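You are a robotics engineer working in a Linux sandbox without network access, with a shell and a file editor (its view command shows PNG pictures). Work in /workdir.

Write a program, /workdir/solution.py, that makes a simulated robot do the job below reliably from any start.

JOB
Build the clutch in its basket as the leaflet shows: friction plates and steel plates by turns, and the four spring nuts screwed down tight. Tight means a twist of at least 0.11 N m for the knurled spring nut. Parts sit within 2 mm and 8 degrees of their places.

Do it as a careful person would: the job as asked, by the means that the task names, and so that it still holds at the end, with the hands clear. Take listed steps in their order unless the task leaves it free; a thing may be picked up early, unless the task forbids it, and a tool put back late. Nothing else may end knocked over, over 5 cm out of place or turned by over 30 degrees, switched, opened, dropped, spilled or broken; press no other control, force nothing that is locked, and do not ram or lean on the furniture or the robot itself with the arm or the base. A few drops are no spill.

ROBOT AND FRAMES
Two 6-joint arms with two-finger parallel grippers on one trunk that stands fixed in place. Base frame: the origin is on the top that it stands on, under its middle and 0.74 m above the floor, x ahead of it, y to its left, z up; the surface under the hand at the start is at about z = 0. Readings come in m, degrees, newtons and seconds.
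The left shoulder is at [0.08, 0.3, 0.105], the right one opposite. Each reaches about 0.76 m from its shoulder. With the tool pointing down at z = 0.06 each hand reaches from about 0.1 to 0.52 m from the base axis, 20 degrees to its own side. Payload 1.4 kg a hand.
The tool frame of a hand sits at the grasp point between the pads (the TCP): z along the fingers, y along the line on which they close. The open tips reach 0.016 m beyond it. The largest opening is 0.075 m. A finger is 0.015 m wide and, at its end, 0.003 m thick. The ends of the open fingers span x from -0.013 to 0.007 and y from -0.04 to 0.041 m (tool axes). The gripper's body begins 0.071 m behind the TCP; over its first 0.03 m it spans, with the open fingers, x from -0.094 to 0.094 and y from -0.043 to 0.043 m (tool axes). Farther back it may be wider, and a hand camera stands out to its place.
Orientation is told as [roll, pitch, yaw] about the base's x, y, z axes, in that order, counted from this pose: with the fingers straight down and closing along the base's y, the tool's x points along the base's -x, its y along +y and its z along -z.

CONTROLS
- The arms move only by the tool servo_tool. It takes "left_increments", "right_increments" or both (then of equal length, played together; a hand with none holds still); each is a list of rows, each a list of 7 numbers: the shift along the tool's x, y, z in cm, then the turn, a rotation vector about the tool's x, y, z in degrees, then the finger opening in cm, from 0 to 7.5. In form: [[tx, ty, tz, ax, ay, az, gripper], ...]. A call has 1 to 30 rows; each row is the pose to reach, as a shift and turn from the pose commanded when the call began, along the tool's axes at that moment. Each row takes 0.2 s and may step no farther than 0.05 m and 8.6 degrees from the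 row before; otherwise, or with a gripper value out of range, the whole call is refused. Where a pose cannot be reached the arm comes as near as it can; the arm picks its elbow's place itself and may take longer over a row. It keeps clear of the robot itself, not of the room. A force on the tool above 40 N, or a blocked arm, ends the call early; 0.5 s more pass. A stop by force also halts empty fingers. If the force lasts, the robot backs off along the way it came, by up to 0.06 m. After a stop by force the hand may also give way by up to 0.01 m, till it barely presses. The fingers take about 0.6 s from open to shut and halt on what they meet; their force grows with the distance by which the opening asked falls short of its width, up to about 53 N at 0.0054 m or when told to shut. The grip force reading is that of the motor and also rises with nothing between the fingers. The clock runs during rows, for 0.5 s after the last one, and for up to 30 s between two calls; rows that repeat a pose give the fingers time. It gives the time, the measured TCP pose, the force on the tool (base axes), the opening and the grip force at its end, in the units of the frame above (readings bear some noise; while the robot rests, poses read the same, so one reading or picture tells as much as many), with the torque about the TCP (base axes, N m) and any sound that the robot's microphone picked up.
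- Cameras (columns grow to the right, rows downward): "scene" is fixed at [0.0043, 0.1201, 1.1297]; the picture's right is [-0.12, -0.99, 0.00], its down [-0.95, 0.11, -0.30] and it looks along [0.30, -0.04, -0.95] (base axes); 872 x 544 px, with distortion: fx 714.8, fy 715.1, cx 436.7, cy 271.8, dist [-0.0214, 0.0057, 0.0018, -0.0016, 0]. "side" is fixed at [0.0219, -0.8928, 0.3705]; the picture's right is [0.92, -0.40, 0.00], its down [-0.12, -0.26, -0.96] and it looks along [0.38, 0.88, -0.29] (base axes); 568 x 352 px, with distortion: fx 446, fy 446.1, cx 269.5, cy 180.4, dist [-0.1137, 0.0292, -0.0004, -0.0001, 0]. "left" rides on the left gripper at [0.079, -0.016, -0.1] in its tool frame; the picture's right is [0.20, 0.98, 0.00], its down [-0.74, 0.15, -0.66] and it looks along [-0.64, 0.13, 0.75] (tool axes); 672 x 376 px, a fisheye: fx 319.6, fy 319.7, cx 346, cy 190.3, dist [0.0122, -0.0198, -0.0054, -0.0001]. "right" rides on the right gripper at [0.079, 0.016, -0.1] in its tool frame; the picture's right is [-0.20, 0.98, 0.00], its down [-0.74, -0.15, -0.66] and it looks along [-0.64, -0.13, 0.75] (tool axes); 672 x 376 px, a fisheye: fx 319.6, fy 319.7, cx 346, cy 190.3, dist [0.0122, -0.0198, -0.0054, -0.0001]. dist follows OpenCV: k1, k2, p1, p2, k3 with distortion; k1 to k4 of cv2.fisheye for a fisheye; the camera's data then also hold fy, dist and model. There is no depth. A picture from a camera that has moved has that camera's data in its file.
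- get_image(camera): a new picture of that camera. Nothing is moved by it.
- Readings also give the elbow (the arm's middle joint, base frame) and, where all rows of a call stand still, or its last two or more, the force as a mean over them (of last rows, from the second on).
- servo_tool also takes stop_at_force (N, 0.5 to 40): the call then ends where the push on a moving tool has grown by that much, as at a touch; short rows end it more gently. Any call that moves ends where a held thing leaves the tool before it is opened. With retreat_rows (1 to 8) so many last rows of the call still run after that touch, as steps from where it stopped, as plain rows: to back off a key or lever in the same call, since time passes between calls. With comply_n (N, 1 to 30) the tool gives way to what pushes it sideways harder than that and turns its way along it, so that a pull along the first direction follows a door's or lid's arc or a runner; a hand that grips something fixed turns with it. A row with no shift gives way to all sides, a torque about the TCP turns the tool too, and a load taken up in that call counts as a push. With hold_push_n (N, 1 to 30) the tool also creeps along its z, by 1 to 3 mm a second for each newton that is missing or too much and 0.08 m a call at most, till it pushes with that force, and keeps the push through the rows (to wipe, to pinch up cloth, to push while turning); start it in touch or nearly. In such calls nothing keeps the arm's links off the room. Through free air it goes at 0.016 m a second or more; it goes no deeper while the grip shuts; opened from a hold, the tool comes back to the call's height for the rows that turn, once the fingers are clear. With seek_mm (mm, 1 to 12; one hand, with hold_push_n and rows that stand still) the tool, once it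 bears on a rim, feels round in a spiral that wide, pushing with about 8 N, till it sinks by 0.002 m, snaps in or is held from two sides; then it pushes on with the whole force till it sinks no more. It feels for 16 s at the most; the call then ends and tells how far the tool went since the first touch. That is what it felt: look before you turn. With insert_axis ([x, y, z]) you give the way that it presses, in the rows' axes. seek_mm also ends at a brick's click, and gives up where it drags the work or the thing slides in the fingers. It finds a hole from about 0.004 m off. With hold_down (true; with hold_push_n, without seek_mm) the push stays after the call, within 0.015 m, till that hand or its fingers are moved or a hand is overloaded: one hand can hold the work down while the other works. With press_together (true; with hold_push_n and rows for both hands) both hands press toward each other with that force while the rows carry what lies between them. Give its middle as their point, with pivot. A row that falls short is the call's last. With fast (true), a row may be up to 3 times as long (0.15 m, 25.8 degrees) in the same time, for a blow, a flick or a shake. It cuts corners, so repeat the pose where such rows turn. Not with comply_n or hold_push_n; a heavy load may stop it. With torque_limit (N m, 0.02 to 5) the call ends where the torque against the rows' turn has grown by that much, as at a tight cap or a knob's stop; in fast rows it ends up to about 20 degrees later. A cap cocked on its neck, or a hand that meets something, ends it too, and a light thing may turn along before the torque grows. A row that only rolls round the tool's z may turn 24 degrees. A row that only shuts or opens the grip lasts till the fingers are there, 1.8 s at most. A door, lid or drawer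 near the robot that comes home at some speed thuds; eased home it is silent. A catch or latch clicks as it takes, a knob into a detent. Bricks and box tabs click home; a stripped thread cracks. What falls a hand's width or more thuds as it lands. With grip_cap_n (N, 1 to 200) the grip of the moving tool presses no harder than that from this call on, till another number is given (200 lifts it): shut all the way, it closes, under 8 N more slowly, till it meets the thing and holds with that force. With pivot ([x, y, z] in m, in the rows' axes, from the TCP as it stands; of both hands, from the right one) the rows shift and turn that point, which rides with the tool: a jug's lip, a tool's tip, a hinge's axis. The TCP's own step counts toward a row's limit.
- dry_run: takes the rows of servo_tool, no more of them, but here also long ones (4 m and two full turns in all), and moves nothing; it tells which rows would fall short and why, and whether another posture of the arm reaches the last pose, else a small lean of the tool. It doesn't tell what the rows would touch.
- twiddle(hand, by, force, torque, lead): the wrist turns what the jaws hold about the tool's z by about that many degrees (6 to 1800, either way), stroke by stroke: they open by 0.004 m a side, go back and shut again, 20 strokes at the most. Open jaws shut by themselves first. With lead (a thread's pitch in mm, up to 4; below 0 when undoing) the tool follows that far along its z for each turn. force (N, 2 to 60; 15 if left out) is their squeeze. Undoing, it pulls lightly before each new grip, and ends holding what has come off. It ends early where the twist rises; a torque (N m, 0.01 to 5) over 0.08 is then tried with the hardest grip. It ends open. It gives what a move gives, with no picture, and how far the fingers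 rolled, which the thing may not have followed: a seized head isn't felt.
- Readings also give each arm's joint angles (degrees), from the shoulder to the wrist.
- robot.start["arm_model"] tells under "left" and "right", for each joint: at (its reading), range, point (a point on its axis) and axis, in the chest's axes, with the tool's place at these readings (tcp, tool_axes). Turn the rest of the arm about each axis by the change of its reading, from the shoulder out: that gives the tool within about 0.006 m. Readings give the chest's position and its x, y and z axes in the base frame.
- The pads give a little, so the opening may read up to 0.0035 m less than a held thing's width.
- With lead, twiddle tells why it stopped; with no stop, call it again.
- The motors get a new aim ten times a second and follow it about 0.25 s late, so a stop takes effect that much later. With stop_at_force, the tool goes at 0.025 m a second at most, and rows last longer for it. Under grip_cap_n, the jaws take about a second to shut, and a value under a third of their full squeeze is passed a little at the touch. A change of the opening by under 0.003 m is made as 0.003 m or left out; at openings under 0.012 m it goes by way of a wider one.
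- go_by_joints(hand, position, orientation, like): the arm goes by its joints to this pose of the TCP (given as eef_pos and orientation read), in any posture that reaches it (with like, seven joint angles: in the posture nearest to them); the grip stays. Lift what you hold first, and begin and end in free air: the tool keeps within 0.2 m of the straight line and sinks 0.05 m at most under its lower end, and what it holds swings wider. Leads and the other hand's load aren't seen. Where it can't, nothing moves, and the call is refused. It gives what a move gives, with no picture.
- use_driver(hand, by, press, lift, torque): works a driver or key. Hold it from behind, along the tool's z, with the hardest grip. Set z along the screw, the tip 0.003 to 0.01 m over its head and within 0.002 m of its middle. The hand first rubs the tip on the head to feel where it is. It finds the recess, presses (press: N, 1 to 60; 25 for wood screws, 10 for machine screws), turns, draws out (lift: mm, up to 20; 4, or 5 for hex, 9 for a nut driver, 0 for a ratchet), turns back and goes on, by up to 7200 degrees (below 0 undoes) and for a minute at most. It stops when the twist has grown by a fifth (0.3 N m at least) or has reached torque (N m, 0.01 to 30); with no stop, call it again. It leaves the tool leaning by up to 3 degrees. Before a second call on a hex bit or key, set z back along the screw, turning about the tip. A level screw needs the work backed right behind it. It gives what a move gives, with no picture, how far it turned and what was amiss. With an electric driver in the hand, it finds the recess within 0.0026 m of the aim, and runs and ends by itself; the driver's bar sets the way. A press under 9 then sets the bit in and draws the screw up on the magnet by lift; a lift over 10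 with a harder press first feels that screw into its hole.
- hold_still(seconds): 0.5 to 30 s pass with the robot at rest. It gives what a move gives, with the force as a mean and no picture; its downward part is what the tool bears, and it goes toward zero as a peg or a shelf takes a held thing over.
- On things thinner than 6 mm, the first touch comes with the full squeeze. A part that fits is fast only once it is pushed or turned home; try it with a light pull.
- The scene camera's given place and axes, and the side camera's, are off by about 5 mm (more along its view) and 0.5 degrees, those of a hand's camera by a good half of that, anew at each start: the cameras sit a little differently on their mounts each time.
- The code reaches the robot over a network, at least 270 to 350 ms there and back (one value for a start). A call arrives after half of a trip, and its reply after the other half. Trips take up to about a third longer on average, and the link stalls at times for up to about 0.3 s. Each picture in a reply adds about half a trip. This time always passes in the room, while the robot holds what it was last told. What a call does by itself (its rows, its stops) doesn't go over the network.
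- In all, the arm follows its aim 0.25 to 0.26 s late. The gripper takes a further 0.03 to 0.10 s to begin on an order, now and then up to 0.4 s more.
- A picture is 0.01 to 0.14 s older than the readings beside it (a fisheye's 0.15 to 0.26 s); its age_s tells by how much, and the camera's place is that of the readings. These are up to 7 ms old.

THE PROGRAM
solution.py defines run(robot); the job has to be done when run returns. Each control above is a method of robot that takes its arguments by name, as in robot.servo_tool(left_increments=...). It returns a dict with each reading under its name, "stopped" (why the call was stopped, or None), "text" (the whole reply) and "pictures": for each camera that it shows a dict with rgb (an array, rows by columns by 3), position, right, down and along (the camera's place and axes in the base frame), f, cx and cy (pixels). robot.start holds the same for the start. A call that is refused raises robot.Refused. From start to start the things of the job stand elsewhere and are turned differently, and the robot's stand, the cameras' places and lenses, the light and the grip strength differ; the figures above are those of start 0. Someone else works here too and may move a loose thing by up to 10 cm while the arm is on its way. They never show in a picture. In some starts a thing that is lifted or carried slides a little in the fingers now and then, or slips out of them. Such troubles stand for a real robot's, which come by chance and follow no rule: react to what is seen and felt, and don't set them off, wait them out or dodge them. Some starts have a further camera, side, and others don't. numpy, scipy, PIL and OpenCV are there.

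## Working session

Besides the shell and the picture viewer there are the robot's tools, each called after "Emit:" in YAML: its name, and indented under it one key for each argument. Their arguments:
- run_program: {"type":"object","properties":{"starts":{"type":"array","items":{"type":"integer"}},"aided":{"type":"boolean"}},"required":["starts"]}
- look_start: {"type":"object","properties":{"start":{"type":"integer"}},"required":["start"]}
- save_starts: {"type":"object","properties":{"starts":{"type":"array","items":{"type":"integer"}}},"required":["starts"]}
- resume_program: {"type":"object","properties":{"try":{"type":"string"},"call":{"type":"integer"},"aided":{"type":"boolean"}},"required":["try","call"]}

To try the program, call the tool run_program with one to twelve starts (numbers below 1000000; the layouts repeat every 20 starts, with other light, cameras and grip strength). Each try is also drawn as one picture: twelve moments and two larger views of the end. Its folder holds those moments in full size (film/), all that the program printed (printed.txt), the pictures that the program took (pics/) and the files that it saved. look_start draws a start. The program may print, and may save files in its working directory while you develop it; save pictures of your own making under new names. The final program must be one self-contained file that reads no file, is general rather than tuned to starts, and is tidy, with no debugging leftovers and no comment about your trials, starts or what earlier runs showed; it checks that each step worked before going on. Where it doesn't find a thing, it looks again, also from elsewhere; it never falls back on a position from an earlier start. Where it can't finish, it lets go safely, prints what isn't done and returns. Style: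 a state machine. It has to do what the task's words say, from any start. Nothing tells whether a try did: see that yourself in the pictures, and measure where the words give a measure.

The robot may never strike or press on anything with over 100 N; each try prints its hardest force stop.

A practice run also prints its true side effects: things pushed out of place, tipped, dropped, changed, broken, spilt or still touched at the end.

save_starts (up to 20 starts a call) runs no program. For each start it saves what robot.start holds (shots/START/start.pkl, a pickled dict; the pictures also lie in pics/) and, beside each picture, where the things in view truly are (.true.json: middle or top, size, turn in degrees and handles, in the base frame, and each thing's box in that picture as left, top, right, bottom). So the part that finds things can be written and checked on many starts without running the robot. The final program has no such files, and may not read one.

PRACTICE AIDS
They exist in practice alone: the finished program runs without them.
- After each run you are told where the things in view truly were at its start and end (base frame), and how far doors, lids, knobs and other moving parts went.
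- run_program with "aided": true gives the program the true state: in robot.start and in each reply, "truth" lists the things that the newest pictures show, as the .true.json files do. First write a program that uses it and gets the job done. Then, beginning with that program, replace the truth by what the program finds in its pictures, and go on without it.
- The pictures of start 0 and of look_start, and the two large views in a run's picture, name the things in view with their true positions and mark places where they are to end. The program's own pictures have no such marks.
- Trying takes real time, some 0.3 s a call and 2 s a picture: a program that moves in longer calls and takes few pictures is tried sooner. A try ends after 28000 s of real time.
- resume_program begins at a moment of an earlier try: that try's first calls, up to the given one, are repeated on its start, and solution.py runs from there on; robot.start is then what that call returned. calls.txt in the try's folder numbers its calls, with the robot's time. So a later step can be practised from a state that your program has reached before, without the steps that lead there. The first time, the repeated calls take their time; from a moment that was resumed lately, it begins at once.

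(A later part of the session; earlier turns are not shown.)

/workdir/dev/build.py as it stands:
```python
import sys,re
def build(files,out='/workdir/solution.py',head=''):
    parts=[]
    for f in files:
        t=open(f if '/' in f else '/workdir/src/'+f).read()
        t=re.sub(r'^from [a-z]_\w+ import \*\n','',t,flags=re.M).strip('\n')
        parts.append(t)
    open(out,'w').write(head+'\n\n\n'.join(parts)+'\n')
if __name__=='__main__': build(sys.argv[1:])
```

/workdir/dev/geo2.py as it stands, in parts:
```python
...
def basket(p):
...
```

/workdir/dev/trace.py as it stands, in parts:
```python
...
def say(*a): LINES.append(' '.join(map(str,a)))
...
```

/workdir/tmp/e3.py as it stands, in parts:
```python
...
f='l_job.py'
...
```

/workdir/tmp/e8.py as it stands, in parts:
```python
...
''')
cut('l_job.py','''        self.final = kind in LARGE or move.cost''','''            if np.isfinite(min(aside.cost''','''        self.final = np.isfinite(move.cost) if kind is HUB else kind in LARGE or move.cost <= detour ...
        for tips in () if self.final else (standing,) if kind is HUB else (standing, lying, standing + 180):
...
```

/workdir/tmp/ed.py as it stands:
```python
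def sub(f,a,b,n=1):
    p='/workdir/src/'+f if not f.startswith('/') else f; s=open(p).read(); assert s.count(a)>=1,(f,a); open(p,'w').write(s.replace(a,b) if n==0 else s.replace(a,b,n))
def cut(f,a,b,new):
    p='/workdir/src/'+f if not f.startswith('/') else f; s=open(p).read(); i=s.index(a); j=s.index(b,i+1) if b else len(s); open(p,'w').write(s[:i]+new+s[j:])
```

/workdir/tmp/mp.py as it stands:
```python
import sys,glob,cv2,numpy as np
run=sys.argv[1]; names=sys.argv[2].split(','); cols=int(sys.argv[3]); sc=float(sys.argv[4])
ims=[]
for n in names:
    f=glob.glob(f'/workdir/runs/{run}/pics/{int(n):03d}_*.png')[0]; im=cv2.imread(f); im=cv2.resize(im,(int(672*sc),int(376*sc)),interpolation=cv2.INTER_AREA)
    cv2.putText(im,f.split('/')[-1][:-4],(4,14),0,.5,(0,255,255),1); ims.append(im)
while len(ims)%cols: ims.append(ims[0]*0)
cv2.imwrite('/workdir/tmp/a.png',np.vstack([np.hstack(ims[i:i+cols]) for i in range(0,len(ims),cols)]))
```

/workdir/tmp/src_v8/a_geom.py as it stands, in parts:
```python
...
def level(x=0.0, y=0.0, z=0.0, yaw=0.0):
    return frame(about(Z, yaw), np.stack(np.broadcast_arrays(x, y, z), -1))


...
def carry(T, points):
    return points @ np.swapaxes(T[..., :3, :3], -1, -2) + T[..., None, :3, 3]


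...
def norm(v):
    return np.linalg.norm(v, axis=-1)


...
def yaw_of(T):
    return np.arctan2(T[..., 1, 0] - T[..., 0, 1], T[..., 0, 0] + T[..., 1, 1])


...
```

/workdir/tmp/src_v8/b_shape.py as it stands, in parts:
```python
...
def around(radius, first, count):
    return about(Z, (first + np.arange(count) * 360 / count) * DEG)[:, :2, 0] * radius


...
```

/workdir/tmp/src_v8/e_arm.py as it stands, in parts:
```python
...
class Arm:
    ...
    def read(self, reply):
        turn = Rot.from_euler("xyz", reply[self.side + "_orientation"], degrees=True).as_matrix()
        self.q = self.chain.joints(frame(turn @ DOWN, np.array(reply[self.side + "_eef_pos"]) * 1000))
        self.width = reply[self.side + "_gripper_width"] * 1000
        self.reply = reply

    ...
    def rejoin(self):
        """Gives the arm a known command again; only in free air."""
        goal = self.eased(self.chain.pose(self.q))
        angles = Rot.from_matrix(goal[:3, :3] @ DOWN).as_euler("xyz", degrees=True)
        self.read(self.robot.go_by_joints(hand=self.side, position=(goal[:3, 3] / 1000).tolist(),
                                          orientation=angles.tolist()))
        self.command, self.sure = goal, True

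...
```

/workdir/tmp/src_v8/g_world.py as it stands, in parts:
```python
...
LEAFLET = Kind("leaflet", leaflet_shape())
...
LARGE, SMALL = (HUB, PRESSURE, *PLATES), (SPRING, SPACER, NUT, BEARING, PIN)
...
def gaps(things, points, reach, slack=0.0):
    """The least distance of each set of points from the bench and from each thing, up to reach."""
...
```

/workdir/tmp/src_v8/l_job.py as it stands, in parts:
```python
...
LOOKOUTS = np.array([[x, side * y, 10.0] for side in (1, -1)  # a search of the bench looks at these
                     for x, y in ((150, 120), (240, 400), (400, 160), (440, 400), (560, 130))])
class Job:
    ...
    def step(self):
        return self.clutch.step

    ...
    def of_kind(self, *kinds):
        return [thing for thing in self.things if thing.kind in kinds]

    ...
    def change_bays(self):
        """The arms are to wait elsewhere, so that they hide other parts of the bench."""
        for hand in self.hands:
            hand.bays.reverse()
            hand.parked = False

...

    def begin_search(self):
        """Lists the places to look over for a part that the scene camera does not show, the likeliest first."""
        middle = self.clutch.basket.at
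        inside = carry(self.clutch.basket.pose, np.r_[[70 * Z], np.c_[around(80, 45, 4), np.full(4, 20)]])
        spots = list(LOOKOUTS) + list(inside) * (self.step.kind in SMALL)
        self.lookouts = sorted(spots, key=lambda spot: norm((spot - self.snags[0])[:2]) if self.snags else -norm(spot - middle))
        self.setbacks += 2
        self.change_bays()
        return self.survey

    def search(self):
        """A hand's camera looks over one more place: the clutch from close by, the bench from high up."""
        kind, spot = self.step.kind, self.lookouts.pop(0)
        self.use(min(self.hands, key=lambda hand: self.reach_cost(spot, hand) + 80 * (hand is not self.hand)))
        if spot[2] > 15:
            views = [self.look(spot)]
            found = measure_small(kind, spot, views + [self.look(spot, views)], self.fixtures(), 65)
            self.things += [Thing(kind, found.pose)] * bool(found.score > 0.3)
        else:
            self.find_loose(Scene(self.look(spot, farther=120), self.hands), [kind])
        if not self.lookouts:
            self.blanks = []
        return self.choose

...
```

View /workdir/tmp/a.png

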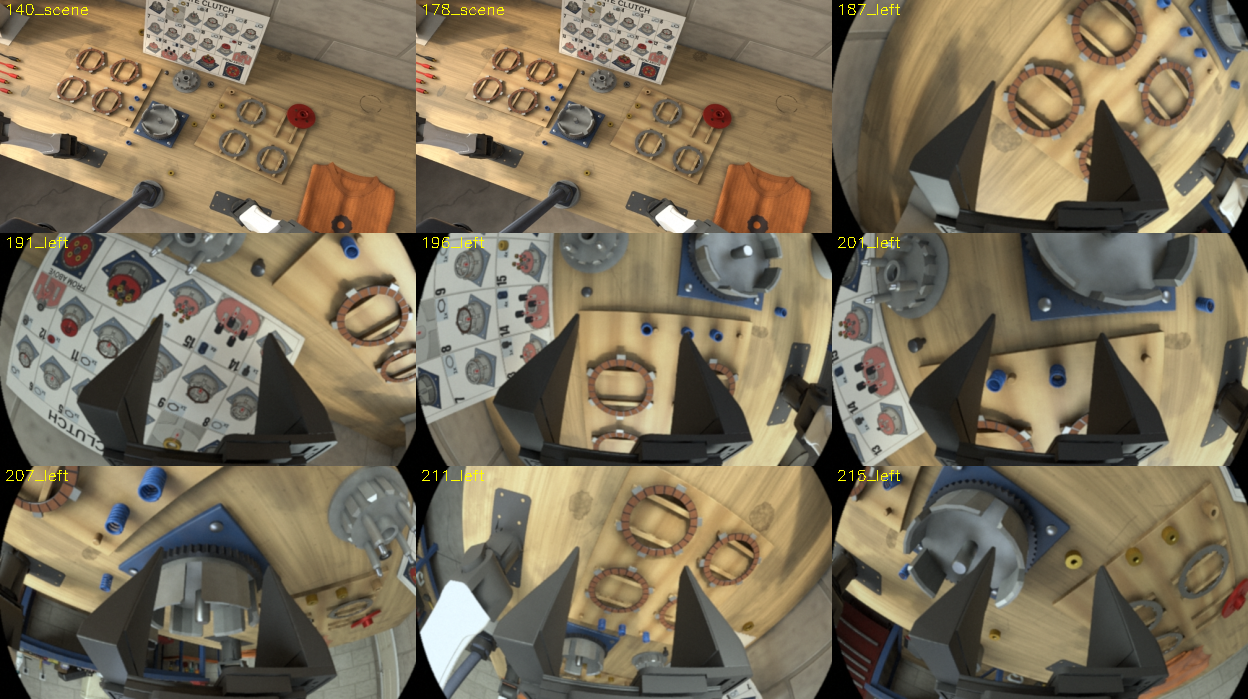

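```bash
cd /workdir; python3 dev/mk.py stop=2 >/dev/null; cat > tmp/seq.py <<'E'
import sys,glob,re
run=sys.argv[1]
L=sorted((int(f.split('/')[-1].split('_')[0]),f.split('_')[-1][:-4]) for f in glob.glob(f'/workdir/runs/{run}/pics/*.png'))
s=''
for n,c in L: s+=('\n' if c=='scene' else '')+f'{n}{c[0]} '
print(s)
E
python3 tmp/seq.py 043_start311 | tail -22 | cut -c1-400
```

```text
385s 389r 398r 408r 414r 422r 
428s 432l 440l 451l 457l 464l 471l 
476s 480r 488r 502r 508r 516r 
521s 525l 533l 543l 545l 549l 557l 
562s 566r 574r 582r 586r 589r 601r 
606s 611r 616r 624r 630r 634r 636r 646r 
650s 654r 659r 667r 679r 683r 685r 694r 698r 704r 711r 717r 725r 
729s 733l 737l 745l 751l 755l 759l 764l 776l 
780s 784l 788l 796l 802l 806l 810l 815l 822l 833l 
837s 842l 846l 855l 861l 866l 872l 882l 
887s 893r 899r 908r 914r 919r 923r 934r 
938s 942r 947r 959l 967l 972l 978l 982l 987l 989l 999l 1009l 1017l 1026l 1034l 1042l 1051l 1059l 1067l 1075l 1084l 1092l 1100l 1108l 1116l 1125l 1136l 
1141s 1145r 1149r 1158r 1164r 1169r 1173r 1175r 1184r 1192r 1201r 1209r 1217r 1225r 1234r 1242r 1250r 1258r 1266r 1274r 1283r 1291r 1299r 1307r 1318r 
1323s 1327r 1331r 1343l 1351l 1355l 1361l 1366l 1368l 1376l 1384l 1393l 1401l 1409l 1417l 1425l 1434l 1442l 1452l 1460l 1468l 1478l 1487l 1497l 1505l 1517l 
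1522s 1527l 1532l 1540l 
1552s 1557l 1561l 1576l 
1586s 1591l 1596l 1618l 
1628s 1633l 1637l 1653l 
1665s 1670l 1674l 1687r 
1696s 1701l 1706l 1715l 
1725s 1730l 1734l 1747r 
1759s 1764l 1769l 1784r 1794r 1798r 1802r 1809r 1816r 1823r 1825r 1835r 1844r 1852r 1862r 1872r 1880r 1892r 1902r 1912r 1923r 1937r 1947r 1957r 1965r 1973r 1981r 1993r 
```

Emit:
run_program:
  starts: [302]

```text
start 302: the program ran to its end; ended at 270 s after 147 calls; force stops 0; side effects: none; picture: runs/044_start302/film.png
truly, at the start (base frame, m): clutch basket middle [0.265, 0.072, 0.035], turned -3.0 degrees; hub spacer middle [0.596, 0.368, 0.004], turned 179.0 degrees; clutch hub middle [0.47, 0.06, 0.032], turned -90.0 degrees; friction plate middle [0.279, 0.438, 0.019], turned -90.0 degrees; steel plate middle [0.282, -0.196, 0.018], turned -96.0 degrees; friction plate middle [0.278, 0.294, 0.019], turned -90.0 degrees; steel plate middle [0.268, -0.339, 0.018], turned -96.0 degrees; friction plate middle [0.423, 0.437, 0.019], turned -90.0 degrees; steel plate middle [0.425, -0.21, 0.018], turned -96.0 degrees; friction plate middle [0.422, 0.293, 0.019], turned -90.0 degrees; red pressure plate middle [0.475, -0.386, 0.022], turned 102.0 degrees; lifter bearing middle [0.487, -0.031, 0.006], turned -159.0 degrees; lifter pin middle [0.473, 0.141, 0.013], turned -136.0 degrees; clutch spring middle [0.151, 0.147, 0.011], turned 110.0 degrees; clutch spring middle [0.281, 0.196, 0.02], turned -90.0 degrees; clutch spring middle [0.327, 0.195, 0.02], turned -90.0 degrees
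truly, at the end (base frame, m): clutch basket middle [0.265, 0.072, 0.035], turned -3.0 degrees; hub spacer middle [0.264, 0.072, 0.036], turned -101.0 degrees; clutch hub middle [0.47, 0.06, 0.032], turned -90.0 degrees; friction plate middle [0.279, 0.438, 0.019], turned -90.0 degrees; steel plate middle [0.282, -0.196, 0.018], turned -96.0 degrees; friction plate middle [0.278, 0.294, 0.019], turned -90.0 degrees; steel plate middle [0.268, -0.339, 0.018], turned -96.0 degrees; friction plate middle [0.423, 0.437, 0.019], turned -90.0 degrees; steel plate middle [0.425, -0.21, 0.018], turned -96.0 degrees; friction plate middle [0.422, 0.293, 0.019], turned -90.0 degrees; red pressure plate middle [0.475, -0.386, 0.022], turned 102.0 degrees; lifter bearing middle [0.487, -0.031, 0.006], turned -159.0 degrees; lifter pin middle [0.473, 0.141, 0.013], turned -136.0 degrees; clutch spring middle [0.151, 0.147, 0.011], turned 110.0 degrees; clutch spring middle [0.281, 0.196, 0.02], turned -90.0 degrees; clutch spring middle [0.327, 0.195, 0.02], turned -90.0 degrees
t 269 cpu 22
```

```bash
cd /workdir; cat runs/044*/trace.txt; grep " pick " runs/044*/moves.txt | cut -c1-230; rm -f tmp/a.png; python3 tmp/mp.py 043_start311 1522,1527,1532,1540,1576,1618,1653,1687,1715,1747,1784,1794 3 0.62
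```

```text
0 t0 set_out 
9 t20 calibrate 
91 t154 choose spacer #1
91 t154 inspect 
    v20 spacer 0.00 at [576.5 368.3  14. ] tilt 0
    v20 spacer 0.58 at [584.6 371.5   4.4] tilt 1
101 t175 plan 
    left final cost 1.7 at [584.6 371.5   4. ] tilt 0 lean 15/15 goal z 37 gap 6 held [-4. -0. 14.] 3s
106 t175 pick 
    v22 spacer 0.46 n92 d [0.  3.  0.1] [0.1 0.3 0. ]
    arrive 4 [2.1 1.9 1.1]
    width 30.6 held [-4.9 -0.  14.7]
120 t209 study_load 
    v23 spacer 0.54 n80 d [ 2.  -2.8  0.2] [-0.2  1.8  0. ]
    v23 spacer 0.54 n80 d [ 2.  -2.8  0.2] [-0.2  1.8  0. ]
    width 30.6 held [-1.5  0.1 15.5]
121 t209 align 
    v24 spacer 0.55 n80 d [ 0.1 -0.   0.7] [-0.6 -0.  -0. ]
    v24 spacer 0.55 n80 d [-0.  -0.2  0.2] [-0.6 -0.3 -0. ]
    v24 basket 0.60 n403 d [ 1.2  0.2 -0. ] [-0.   0.1 -0. ]
    v25 spacer 0.53 n81 d [ 0.1 -0.   0.5] [-0.1  0.5  0. ]
    v25 spacer 0.53 n80 d [ 0.  -0.1  0.1] [-0.2  0.2  0. ]
    v25 basket 0.57 n402 d [0.8 0.4 0.1] [-0.1  0.1 -0. ]
    width 30.6 held [-1.3  0.1 15. ]
132 t236 lower 
    sink True lag -3.4 of 5.0 calls 1
    sink True lag 1.0 of 4.0 calls 2
    drop 1.0
135 t246 release 
138 t253 check 
    v26 basket 0.57 n439 d [ 1.1 -0.1 -0.1] [-0.2  0.   0.1]
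    DUE v26 spacer 0.59 n72 [-0.1  0.   0.1] [-0.1  0.1 -0. ] twist 0.0
142 t256 survey 
147 t269 choose hub #2
108 t185.5 pick servo l r18 g4.40 [589.2 374.4  60.5] [-5.1, 15.4, 120.9] w 43.9 ff 0 F [-3.2, -1.7, 0.1] M [0.07, -0.02, -0.02]  LAG [-1.   1.1 -4.1] q [ 0.3  0.9 -0.7  0.8 -0.5  0.4] sag [-0.  -0.2 -0.  -0.  -0.  -0.1]
110 t188.2 pick servo l r7 g4.40 [589.2 373.3  36.6] [-3.9, 15.3, 121.5] w 43.9 ff 0 F [-3.8, -1.7, -0.8] M [0.04, 0.04, -0.04]  LAG [ 0.6 -0.8 -4.8] q [ 0.1  1.  -0.6  0.3 -0.8  0.2] sag [ 0.   0.1 -0.3  0.4 -0.1  0. ]
111 t190.7 pick servo l r8 g4.40 [594.8 369.   22.7] [-4.0, 16.0, 121.3] w 43.9 ff 0 F [-0.7, 0.6, 0.7] M [0.04, 0.05, 0.0]  LAG [-0.6 -2.7 -7.5] q [-0.1  0.7  0.4 -0.4 -0.5  0.3] sag [ 0.   0.4 -0.7  0.4 -0.5 -0. ]
112 t192.4 pick servo l r4 g4.40 [592.8 374.2  28.5] [-3.8, 16.0, 121.7] w 43.9 ff 0 F [-3.0, -1.2, -1.6] M [0.01, -0.03, 0.1]  LAG [0.  1.2 7.7] q [ 0.1 -0.9 -0.1  0.3  0.2 -0.4] sag [ 0.   0.4 -0.7  0.4 -0.5 -0. ]
113 t194.6 pick servo l r7 g4.40 [594.5 371.4  22.1] [-4.1, 16.1, 121.5] w 43.9 ff 0 F [5.4, 2.4, 2.6] M [0.05, 0.05, 0.02]  LAG [ 0.1 -2.4 -2. ] q [-0.3 -0.1  0.6 -0.5  0.3  0.3] sag [ 0.   0.4 -0.7  0.4 -0.5 -0. ]
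114 t196.3 pick servo l r4 g4.40 [589.4 371.7  23.3] [-3.0, 15.8, 121.9] w 43.9 ff 0 F [7.1, 1.9, -0.4] M [0.0, 0.05, 0.02]  LAG [0.9 0.6 7.9] q [-0.  -0.8 -0.3  0.2  0.2 -0.4] sag [ 0.   0.4 -0.7  0.4 -0.5 -0. ]
115 t198.6 pick servo l r7 g4.40 [589.7 369.8  21.9] [-3.0, 15.8, 121.8] w 43.9 ff 0 F [-1.5, 0.7, 2.3] M [0.07, -0.04, 0.03]  LAG [ 4.1 -2.1 -6.4] q [-0.4  0.4  0.9 -2.   0.3  0.4] sag [ 0.   0.4 -0.7  0.4 -0.5 -0. ]
116 t200.2 pick servo l r4 g4.40 [594.8 372.4  28.5] [-4.2, 15.9, 121.4] w 43.9 ff 0 F [-6.7, -2.2, -1.1] M [0.01, -0.05, 0.0]  LAG [-0.9 -0.4 -4.7] q [-0.   0.7 -0.3  0.3  0.1 -0.2] sag [ 0.   0.4 -0.7  0.4 -0.5 -0. ]
117 t202.8 pick servo l r8 g4.40 [596.2 371.7  21.3] [-4.1, 16.0, 121.5] w 43.9 ff 0 F [4.7, 1.9, 5.0] M [0.15, 0.08, 0.04]  LAG [ -0.9  -4.3 -12.1] q [-0.5  0.7  1.2 -1.1  0.2  0.4] sag [ 0.   0.4 -0.7  0.4 -0.5 -0. ]
118 t204.2 pick servo l r2 g3.40 [596.7 371.9  21.2] [-4.2, 16.0, 121.5] w 33.9 ff 0 F [-0.1, 1.6, 2.8] M [0.05, 0.06, -0.05]  LAG [ -1.4  -4.5 -12. ] q [-0.5  0.7  1.2 -1.   0.1  0.4] sag [ 0.   0.4 -0.7  0.4 -0.5 -0. ]
119 t206.0 pick servo l r4 g0.00 [597.7 371.9  21.2] [-4.4, 16.2, 121.4] w 30.6 ff 50 F [4.1, 2.9, 5.5] M [0.03, 0.16, -0.06]  LAG [ -2.4  -4.5 -12. ] q [-0.5  0.6  1.2 -0.8  0.3  0.4] sag [ 0.   0.4 -0.7  0.4 -0.5 -0. ]
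120 t208.9 pick servo l r10 g0.00 [597.2 372.7  56.6] [-4.4, 16.3, 121.5] w 30.6 ff 50 F [-6.5, -2.0, -1.0] M [0.07, -0.07, -0.02]  LAG [ 0.5 -2.  -1.7] q [-0.1  0.6 -0.7  0.5 -0.3  0.1] sag [ 0.   0.4 -0.7  0.4 -0.5 -0. ]
```

View /workdir/tmp/a.png

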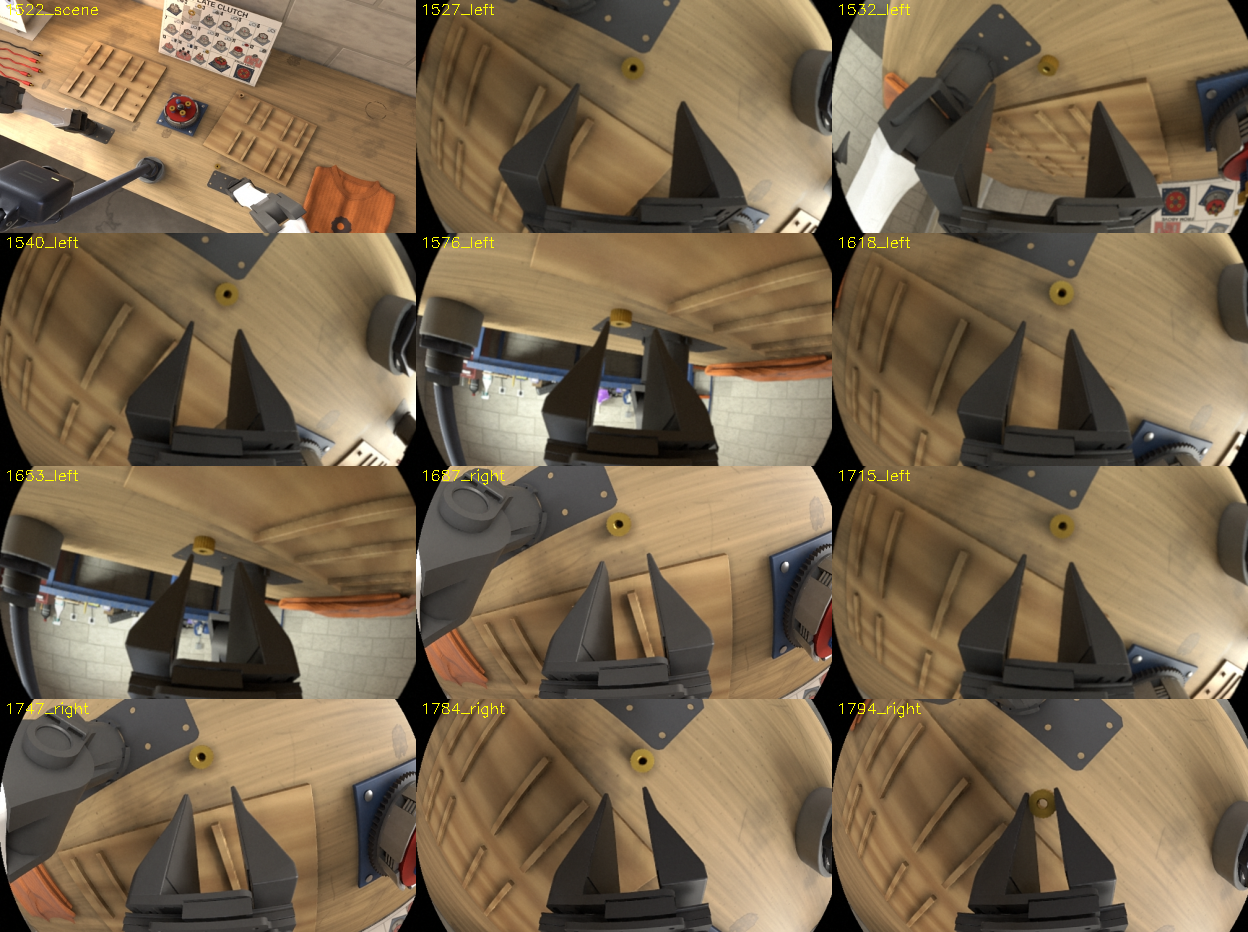

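```bash
cd /workdir; python3 tmp/seq.py 043_start301 | sed -n 12,20p | cut -c1-300; echo; python3 tmp/seq.py 043_start305 | sed -n 14,22p | cut -c1-400
```

```text
514s 518r 526r 538r 543r 550r 
554s 559l 567l 576l 580l 590l 
595s 599r 607r 617r 621r 633r 
637s 641r 645r 653r 661r 665r 667r 676r 680r 682r 690r 695r 699r 
718s 722r 726r 734r 740r 744r 748r 756r 
761s 765r 769r 780r 786r 791r 797r 806r 
810s 815l 819l 827l 833l 838l 840l 850l 
854s 859l 863l 875r 883r 888r 890r 893r 904r 
908s 913l 918l 926l 932l 936l 941l 952l 955l 965l 

564s 568r 576r 587r 589r 601r 
605s 611l 615l 624l 630l 635l 639l 647l 
651s 656r 660r 668r 678r 682r 686r 695r 
699s 703l 707l 715l 723l 727l 729l 732l 743l 
747s 752l 756l 765l 771l 776l 780l 791l 
795s 800l 804l 812l 818l 822l 828l 836l 843l 850l 857l 867l 872l 878l 885l 892l 899l 906l 917l 921l 927l 934l 941l 949l 956l 
980s 985l 989l 997l 1003l 1007l 1013l 1018l 1021l 1031l 
1036s 1042l 1046l 1054l 1060l 1065l 1067l 1077l 
1081s 1086r 1090r 1103l 1113l 1117l 1123l 1130l 1136l 1141l 1143l 1153l 1161l 1169l 1177l 1186l 1194l 1202l 1210l 1221l 1229l 1237l 1245l 1253l 1262l 1270l 1278l 1289l 
```

```bash
cd /workdir; cat > tmp/mc.py <<'E'
import sys,glob,cv2,numpy as np
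run=sys.argv[1]; names=sys.argv[2].split(','); cols=int(sys.argv[3]); sc=float(sys.argv[4])
ims=[]
for n in names:
    f=glob.glob(f'/workdir/runs/{run}/pics/{int(n):03d}_*.png')[0]; im=cv2.imread(f)[40:260,230:470]; im=cv2.resize(im,None,fx=sc,fy=sc,interpolation=cv2.INTER_CUBIC)
    cv2.putText(im,f.split('/')[-1][:-4],(4,14),0,.5,(0,255,255),1); ims.append(im)
while len(ims)%cols: ims.append(ims[0]*0)
cv2.imwrite('/workdir/tmp/a.png',np.vstack([np.hstack(ims[i:i+cols]) for i in range(0,len(ims),cols)]))
E
rm -f tmp/a.png; python3 tmp/mc.py 043_start305 812,818,822,828,836,843,850,857,867,872,878,885,892,899,906,917,921,927,934,941 5 1.1; cp tmp/a.png tmp/b.png;  python3 tmp/seq.py 043_start301 | sed -n 7,12p | cut -c1-300;python3 tmp/seq.py 043_start301 | sed -n 21,23p | cut -c1-300
```

```text
273s 277l 285l 297l 302l 309l 316l 
322s 326r 334r 344r 346r 354r 
360s 364l 372l 382l 387l 393l 401l 409l 
413s 417r 425r 437r 439r 446r 451r 458r 
463s 467l 475l 484l 489l 496l 501l 509l 
514s 518r 526r 538r 543r 550r 
969s 974l 978l 987l 993l 1003l 1007l 1020r 1032r 1041r 1045r 1057l 1063l 1069l 1073l 1080l 1090l 
1094s 1098r 1102r 1110r 1120r 1124r 1126r 1133r 1135r 1143r 1152r 1160r 1168r 1176r 1184r 1193r 1201r 1209r 1219r 1227r 1236r 1244r 1252r 1260r 1273r 
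1278s 1282r 1286r 1294r 1300r 1305r 1311r 1314r 1316r 1325r 1333r 1342r 1350r 1358r 1366r 1374r 1382r 1391r 1399r 1407r 1415r 1423r 1431r 1440r 1451r 
```

View /workdir/tmp/b.png

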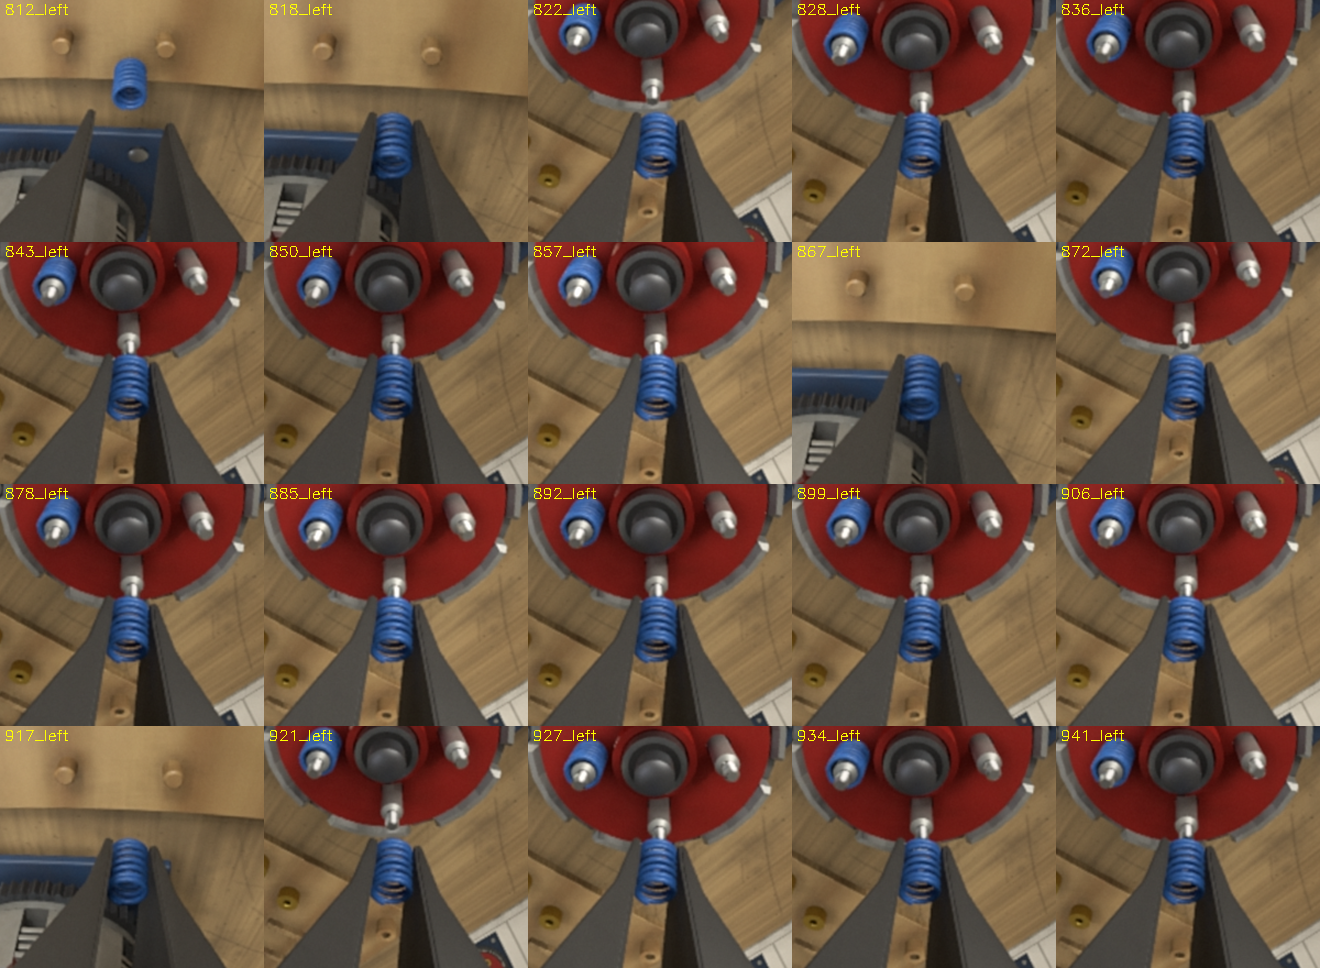

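```bash
cd /workdir; rm -f tmp/a.png; python3 tmp/mc.py 043_start301 645,653,661,665,667,676,680,682,690,695,699,722,734,740,744,748,756 6 0.95
```

```text
(no output)
```

View /workdir/tmp/a.png

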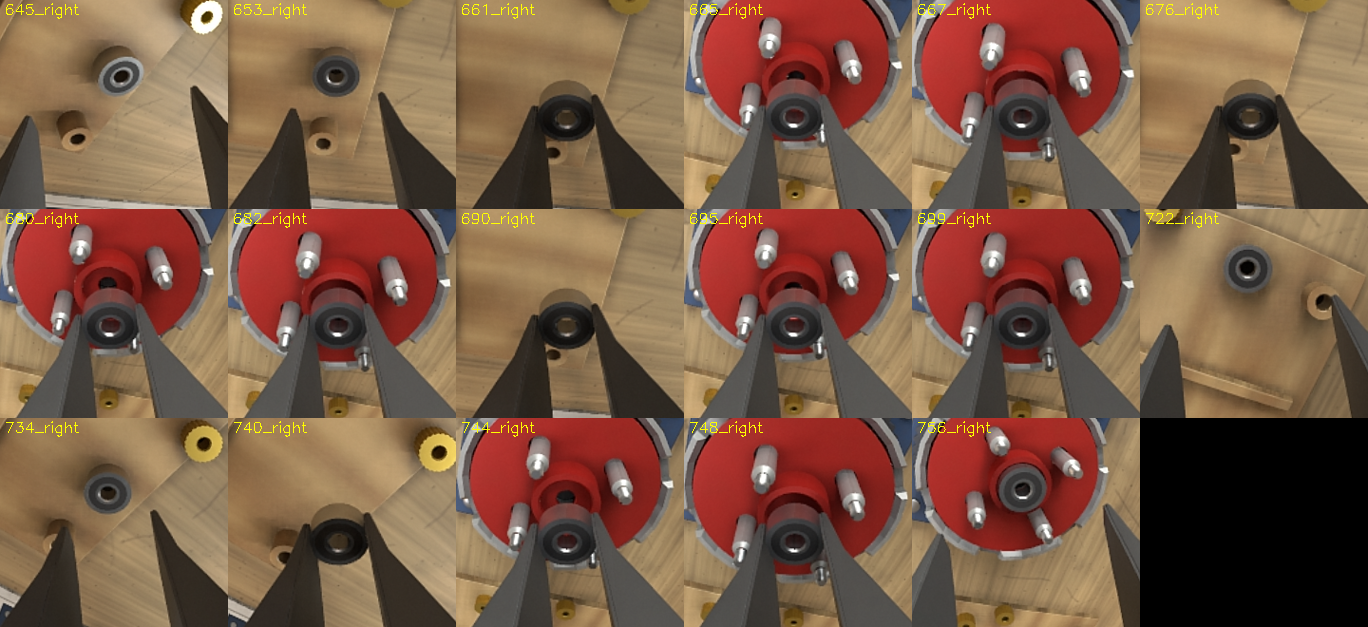

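```bash
cd /workdir; cat > tmp/e.py <<'E'
import sys; sys.path.insert(0,'/workdir/tmp')
from ed import *
cut('l_job.py','    def begin_search(self):','    def search(self):','''    def nooks(self):
        """Where a small part may hide: at the clutch, beside the leaflet, and round the place where it was missed."""
        leaflet, ring = self.of_kind(LEAFLET)[0], np.c_[around(80, 45, 4), np.zeros(4)]
        flanks = carry(level(*leaflet.at, yaw_of(leaflet.pose)), np.array([[x, y, 0] for x in (50, 120) for y in (-255, 255)]))
        spots = np.vstack([carry(self.clutch.basket.pose, ring), flanks] + [at + np.r_[[0 * Z], ring] for at in self.snags[:1]])
        spots = spots * [1, 1, 0] + 20 * Z
        return [self.clutch.basket.at + 70 * Z, *spots[gaps([self.things[0], leaflet], spots[:, None], 5).min(0) > 0]]

    def begin_search(self):
        """Lists the places to look over for a part that the scene camera does not show, the likeliest first."""
        middle, spots = self.clutch.basket.at, list(LOOKOUTS) + self.nooks() * (self.step.kind in SMALL)
        self.lookouts = sorted(spots, key=lambda spot: norm((spot - self.snags[0])[:2]) if self.snags else -norm(spot - middle))
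        self.setbacks += 2
        self.change_bays()
        return self.survey

''')
sub('l_job.py','''looks over one more place: the clutch from close by, the bench from high up."""''','''looks over one more place: a nook from close by, the open bench from high up."""''')
E
python3 tmp/e.py; grep -n -A4 "def yaw_of\|def level\|def around" src/a_geom.py; grep -n "LEAFLET_LEAN =" src/*
cat > tmp/x.py <<'E'
def experiment(job):
    r=NOW['robot']; a=r.hold_still(seconds=.5)
    for h in job.hands: h.read(a); h.rejoin(); h.parked=True
    say('nooks',np.array(job.nooks()),job.of_kind(LEAFLET)[0].pose)
    job.run(job.survey)
E
python3 dev/mk.py stop=2 resume=044_start302:91 state=choose exp=tmp/x.py
```

```text
35:def level(x=0.0, y=0.0, z=0.0, yaw=0.0):
36-    return frame(about(Z, yaw), np.stack(np.broadcast_arrays(x, y, z), -1))
37-
38-
39-def inv(T):
--
78:def yaw_of(T):
79-    return np.arctan2(T[..., 1, 0] - T[..., 0, 1], T[..., 0, 0] + T[..., 1, 1])
80-
81-
82-def tilt_of(T):
src/b_shape.py:268:LEAFLET_LEAN = 30 * DEG
resume at (91, 'choose', 1)
['align', 'begin_search', 'calibrate', 'catch_thread', 'check', 'choose', 'finish', 'inspect', 'lower', 'mend', 'pick', 'plan', 'press', 'reach_nut', 'recover', 'release', 'screw', 'search', 'set_aside', 'set_out', 'study_load', 'survey', 'track', 'turn_over']
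```

Emit:
resume_program:
  try: "043_start302"
  call: 149

```text
start 302: the program ran to its end; ended at 654 s after 196 calls; force stops 0; side effects: none; picture: runs/045_start302/film.png
truly, at the start (base frame, m): clutch basket middle [0.265, 0.072, 0.035], turned -3.0 degrees; hub spacer middle [0.596, 0.368, 0.004], turned 179.0 degrees; clutch hub middle [0.47, 0.06, 0.032], turned -90.0 degrees; friction plate middle [0.279, 0.438, 0.019], turned -90.0 degrees; steel plate middle [0.282, -0.196, 0.018], turned -96.0 degrees; friction plate middle [0.278, 0.294, 0.019], turned -90.0 degrees; steel plate middle [0.268, -0.339, 0.018], turned -96.0 degrees; friction plate middle [0.423, 0.437, 0.019], turned -90.0 degrees; steel plate middle [0.425, -0.21, 0.018], turned -96.0 degrees; friction plate middle [0.422, 0.293, 0.019], turned -90.0 degrees; red pressure plate middle [0.475, -0.386, 0.022], turned 102.0 degrees; lifter bearing middle [0.487, -0.031, 0.006], turned -159.0 degrees; lifter pin middle [0.473, 0.141, 0.013], turned -136.0 degrees; clutch spring middle [0.151, 0.147, 0.011], turned 110.0 degrees; clutch spring middle [0.281, 0.196, 0.02], turned -90.0 degrees; clutch spring middle [0.327, 0.195, 0.02], turned -90.0 degrees
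truly, at the end (base frame, m): clutch basket middle [0.265, 0.072, 0.035], turned -3.0 degrees; hub spacer middle [0.643, 0.299, 0.004], turned -178.0 degrees; clutch hub middle [0.47, 0.06, 0.032], turned -90.0 degrees; friction plate middle [0.279, 0.438, 0.019], turned -90.0 degrees; steel plate middle [0.282, -0.196, 0.018], turned -96.0 degrees; friction plate middle [0.278, 0.294, 0.019], turned -90.0 degrees; steel plate middle [0.268, -0.339, 0.018], turned -96.0 degrees; friction plate middle [0.423, 0.437, 0.019], turned -90.0 degrees; steel plate middle [0.425, -0.21, 0.018], turned -96.0 degrees; friction plate middle [0.422, 0.293, 0.019], turned -90.0 degrees; red pressure plate middle [0.475, -0.386, 0.022], turned 102.0 degrees; lifter bearing middle [0.487, -0.031, 0.006], turned -159.0 degrees; lifter pin middle [0.473, 0.141, 0.013], turned -136.0 degrees; clutch spring middle [0.151, 0.147, 0.011], turned 110.0 degrees; clutch spring middle [0.281, 0.196, 0.02], turned -90.0 degrees; clutch spring middle [0.327, 0.195, 0.02], turned -90.0 degrees
plan: no way to grasp the spacer
plan: no way to grasp the spacer
plan: no way to grasp the spacer
pick: the fingers missed the spacer
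plan: no way to grasp the spacer
Not done: spacer, hub, friction plate, steel plate, friction plate, steel plate, friction plate, steel plate, friction plate, pressure plate, bearing, pin, spring, spring, spring, spring, nut, nut, nut, nut
t 654 cpu 29
```

```bash
cd /workdir; cat runs/045*/trace.txt | head -90;  grep " pick " runs/045*/moves.txt | cut -c1-230
```

```text
nooks [[ 254.8   73.5   70. ]
 [ 313.7  127.6   20. ]
 [ 200.7  132.3   20. ]
 [ 195.9   19.3   20. ]
 [ 309.    14.6   20. ]
 [ 579.5 -188.4   20. ]
 [ 571.1  321.5   20. ]
 [ 649.5 -187.2   20. ]
 [ 641.1  322.7   20. ]] [[  0.9  -0.    0.5 525.3]
 [  0.    1.    0.   65.8]
 [ -0.5   0.    0.9   3. ]
 [  0.    0.    0.    1. ]]
94 t275 survey 
95 t275 choose spacer #1
95 t275 begin_search 
95 t275 survey 
100 t283 choose spacer #1
100 t283 search 
104 t290 choose spacer #1
104 t290 search 
108 t294 choose spacer #1
108 t294 search 
    v4 spacer 0.00 at [ 649.5 -187.2   20. ] tilt 0
118 t312 choose spacer #1
118 t312 search 
    v6 spacer 0.55 at [626.9 306.6   6.1] tilt 1
130 t336 choose spacer #1
130 t336 inspect 
    v8 spacer 0.00 at [626.9 306.6   6.1] tilt 0
    v8 spacer 0.56 at [627.5 306.7   6.1] tilt 0
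138 t349 plan 
  TROUBLE no way to grasp the spacer
138 t349 recover 
141 t357 survey 
145 t365 choose spacer #1
145 t365 begin_search 
145 t365 survey 
150 t373 choose spacer #1
150 t373 search 
    v12 spacer 0.57 at [628.3 306.4   5.8] tilt 0
159 t392 choose spacer #1
159 t392 inspect 
    v14 spacer 0.00 at [628.3 306.4   5.8] tilt 0
    v14 spacer 0.58 at [626.9 308.6   6.8] tilt 1
167 t407 plan 
  TROUBLE no way to grasp the spacer
167 t407 recover 
170 t416 survey 
174 t425 choose spacer #1
174 t425 begin_search 
174 t425 survey 
179 t433 choose spacer #1
179 t433 search 
    v18 spacer 0.61 at [626.2 306.    4.8] tilt 1
187 t450 choose spacer #1
187 t450 inspect 
    v20 spacer 0.00 at [626.2 306.    4.8] tilt 0
    v20 spacer 0.59 at [626.9 308.5   6.8] tilt 1
196 t468 plan 
  TROUBLE no way to grasp the spacer
196 t468 recover 
199 t476 survey 
203 t484 choose spacer #1
203 t484 begin_search 
203 t484 survey 
208 t493 choose spacer #1
208 t493 search 
    v24 spacer 0.60 at [628.3 306.4   5.8] tilt 0
217 t511 choose spacer #1
217 t511 inspect 
    v26 spacer 0.00 at [628.3 306.4   5.8] tilt 0
    v26 spacer 0.56 at [626.8 308.5   7.3] tilt 0
225 t527 plan 
    left ASIDE cost 34.2 at [626.8 308.5   4. ] tilt 0 lean 40/16 goal z 11 gap 6 held [ 0. -0. 15.] 1s
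230 t527 pick 
    v28 spacer 0.51 n93 d [-0.1  1.   0.1] [ 1.   1.7 -0. ]
    arrive 4 [0.3 0.9 9.8]
  TROUBLE the fingers missed the spacer
244 t560 recover 
247 t568 survey 
251 t577 choose spacer #1
251 t577 begin_search 
251 t577 survey 
256 t585 choose spacer #1
256 t585 search 
    v31 spacer 0.59 at [631.8 301.8   4.6] tilt 1
264 t603 choose spacer #1
264 t603 inspect 
    v33 spacer 0.00 at [631.8 301.8   4.6] tilt 0
    v33 spacer 0.54 at [632.6 304.6   6.9] tilt 0
232 t537.6 pick servo l r30 g4.40 [613.  328.8  61.3] [-11.8, 38.6, 105.2] w 43.9 ff 0 F [-5.7, -3.0, 0.6] M [0.06, 0.01, 0.0] 
233 t539.3 pick servo l r4 g4.40 [616.8 333.   48.9] [-7.7, 40.0, 112.0] w 43.9 ff 0 F [-0.2, -0.5, 0.1] M [0.07, 0.05, -0.02]  LAG [-0.7 -0.2 -5.2] q [ 0.1  0.4  0.5 -0.4 -0.4  0.4] sag [-0.  -0.4  0.2 -0.3 -0.1  0.1]
235 t542.1 pick servo l r7 g4.40 [621.9 321.7  30.2] [-6.0, 42.0, 113.1] w 43.9 ff 0 F [-5.8, -2.6, 0.1] M [0.08, 0.0, 0.01]  LAG [ 0.3 -3.  -3.7] q [-0.3  0.7 -0.5  0.2 -0.3  0.2] sag [-0.1 -0.2  0.2 -0.2 -0.1  0.1]
236 t544.6 pick servo l r8 g4.40 [630.7 314.2  28.2] [-7.5, 42.2, 112.2] w 43.9 ff 0 F [-6.4, -1.6, 2.4] M [0.26, 0.04, 0.09]  LAG [  0.2  -4.1 -13. ] q [-0.5  1.5 -0.4 -0.3  0.4  0.2] sag [-0.1  0.  -0.4  0.1 -0.  -0. ]
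237 t546.3 pick servo l r4 g4.40 [627.8 316.9  29.4] [-8.0, 42.2, 111.4] w 43.9 ff 0 F [8.0, 2.1, 0.6] M [0.2, 0.2, -0.04]  LAG [-4.9  0.6 -0.9] q [ 0.2 -0.5  1.   0.7 -0.1 -0.1] sag [-0.1  0.  -0.4  0.1 -0.  -0. ]
238 t548.7 pick servo l r8 g4.40 [630.2 313.8  28.1] [-7.7, 42.3, 112.1] w 43.8 ff 0 F [-1.6, 2.2, 4.8] M [0.51, 0.08, 0.21]  LAG [ -3.3  -6.4 -18.8] q [-0.6  1.4  1.1 -0.8  0.5  0.3] sag [-0.1  0.  -0.4  0.1 -0.  -0. ]
239 t550.4 pick servo l r4 g4.40 [623.3 315.2  28.8] [-7.3, 42.1, 112.0] w 43.9 ff 0 F [-3.0, -1.3, -0.9] M [0.04, -0.03, 0.0]  LAG [-1.5  1.  -3.3] q [ 0.1  0.3  0.   0.4  0.1 -0.2] sag [-0.1  0.  -0.4  0.1 -0.  -0. ]
240 t552.8 pick servo l r8 g4.40 [627.2 311.9  27.2] [-7.7, 42.0, 112.0] w 43.9 ff 0 F [-7.5, -0.3, 4.7] M [0.43, 0.08, 0.17]  LAG [ -1.4  -6.3 -20.3] q [-0.6  2.   0.5 -1.   0.2  0.6] sag [-0.1  0.  -0.4  0.1 -0.  -0. ]
241 t554.5 pick servo l r4 g4.40 [626.  315.4  28.2] [-7.7, 42.1, 111.9] w 43.9 ff 0 F [-2.6, -1.2, 2.0] M [0.08, 0.0, 0.03]  LAG [ -2.    0.1 -10.2] q [ 0.1  1.4 -0.5  0.5 -0.4 -0.4] sag [-0.1  0.  -0.4  0.1 -0.  -0. ]
242 t557.2 pick servo l r9 g4.40 [629.1 312.5  27.3] [-7.6, 42.1, 112.2] w 43.8 ff 0 F [-8.6, 0.0, 4.6] M [0.45, 0.12, 0.26]  LAG [ -2.   -7.2 -22.8] q [-0.7  2.   1.  -1.6  0.3  0.5] sag [-0.1  0.  -0.4  0.1 -0.  -0. ]
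243 t558.4 pick servo l r2 g3.40 [630.3 312.   27.3] [-7.8, 42.1, 112.2] w 33.9 ff 0 F [-5.0, 0.3, 5.1] M [0.45, 0.4, -0.07]  LAG [ -3.2  -6.7 -22.8] q [-0.6  1.9  1.  -1.2  0.2  0.2] sag [-0.1  0.  -0.4  0.1 -0.  -0. ]
244 t560.4 pick servo l r4 g0.00 [630.6 310.5  28.1] [-7.9, 42.6, 112.0] w 0.0 ff 39 F [-3.8, 0.7, 5.1] M [0.4, 0.27, 0.06]  LAG [ -3.5  -5.2 -23.6] q [-0.5  2.   0.8 -0.8  0.7  0.1] sag [-0.1  0.  -0.4  0.1 -0.  -0. ]
```

```bash
cd /workdir; rm -f tmp/a.png; python3 dev/show.py 045_start302:6,7,9,28,4,5 2 1.0; cat src/d_hand.py; grep -n "def \|^class" src/b_shape.py
```

```text
from c_view import *


# ---------------------------------------------------------------- the gripper, in the tool's frame

TIP = 15.5
FINGER = np.array([  # z, x of the far edge, thickness; the edge beside the camera is straight
    [TIP, -5.9, 2.5], [14.0, -7.3, 3.0], [-1.85, -22.5, 5.8], [-5.85, -26.3, 6.5], [-11.3, -30.6, 7.5],
    [-27.85, -43.7, 14.4], [-45.85, -60.0, 21.9], [-54.0, -70.0, 27.0], [-71.0, -90.0, 22.0]])
FINGER_BACK = 5.7


def finger_slice(z, width, side):
    """The corners of a finger's cross-section: inner back, outer back, outer far, inner far."""
    far, thick = (np.interp(-z, -FINGER[:, 0], FINGER[:, k]) for k in (1, 2))
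    inner, outer = side * (width / 2 - 0.1 + (16 - z) * 0.041), side * (width / 2 + thick)
    return np.array([[FINGER_BACK, inner, z], [FINGER_BACK, outer, z], [far, outer, z], [far, inner, z]])


def finger_outline(width, eye_y):
    s = Shape()
    for side in (1, -1):
        slices = [finger_slice(z, width, side) for z in FINGER[:7, 0]]
        for a, b in zip(slices, slices[1:]):
            s.line(a[1], b[1], 2 + int(a[0, 2] - b[0, 2]) // 3)
        s.line(slices[0][0] + side * 0.5 * Y, slices[0][1] - side * Y, 4)
        if width / 2 - side * eye_y > 7:
            for a, b in ((slices[0][0], slices[0][3]), (slices[0][3], slices[3][3]), (slices[3][3], slices[5][3])):
                s.line(a, b, 8)
        elif width / 2 - side * eye_y < -3:
            s.line(slices[0][0], slices[5][0], 12)
    return s


def cover_hand(view, eye, width):
    """Takes the gripper and the lens's dark corners out of a hand camera's picture."""
    view.free[:] = 0
    cv2.circle(view.free, view.centre.astype(int), int(1.02 * view.focal[0]), 1, -1)
    for side in (1, -1):
        corners = [view.lens(carry(inv(eye), finger_slice(z, width, side))) for z in FINGER[:, 0]]
        for a, b in zip(corners, corners[1:]):
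            view.cover(np.vstack([a, b]), 6)
    body = np.array([[x, y, z] for x in (-94, -40, 0) for y in np.linspace(-50, 50, 5) for z in (-63, -100)])
    view.cover(view.lens(carry(inv(eye), body)))


def hand_points(width):
    """Points on the fingers, and on the gripper's body, camera and wrist."""
    fingers = []
    for side in (1, -1):
        for z in (TIP, 11, 5, -2, -8, -14, -20, -30, -45, -60):
            a, b, c, d = finger_slice(z, width, side)
            share = np.linspace(0, 1, 3 if z > 8 else 5 if z > -5 else 7)[:, None]
            fingers += [b + (c - b) * share, a + (d - a) * share[[0, 1, -1]]]
        fingers += [finger_slice(z, width, side)[1:] for z in (-5, -11, -17, -23, -27, -34, -38, -41, -49, -53)]
    body = [[x, y, -68] for x in (-94, -70, -45, -20, 5) for y in (-45, -22, 0, 22, 45)]
    body += [[x, y, z] for x, z in ((-94, -130), (-80, -200), (-44, -240), (5, -200)) for y in (-40, 0, 40)]
    body += [[x, y, z] for x, z in ((66, -90), (96, -86), (108, -115)) for y in (-36, 0, 36)]
    return np.vstack(fingers), np.array(body, float)
6:class Shape:
9:    def __init__(self):
14:    def add(self, points, tangents):
18:    def line(self, a, b, count, turn=0.0):
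22:    def ring(self, radius, z, count, centre=(0, 0), span=(0, 360)):
26:    def wall(self, radius, low, high, count, centre=(0, 0)):
30:    def tube(self, inner, outer, low, high, centre=(0, 0), teeth=(0, 0, 0)):
34:    def block(self, middle, half):
37:    def join(self, other, at):
46:    def edges(self, eye):
59:    def off_teeth(tube, x, y):
64:    def hides(self, points, eye, skin=0.3):
85:    def distance(self, points):
87:        def join(*gaps):
104:def around(radius, first, count):
114:def basket_shape():
145:def hub_shape():
172:def friction_shape():
185:def steel_shape():
198:def pressure_shape():
215:def bush_shape(inner, outer, half, marks=(), rounded=0.0, sunk=0.0):
228:def pin_shape():
244:def tray_shape(side):
254:def fittings_shape(side):
271:def leaflet_shape():
```

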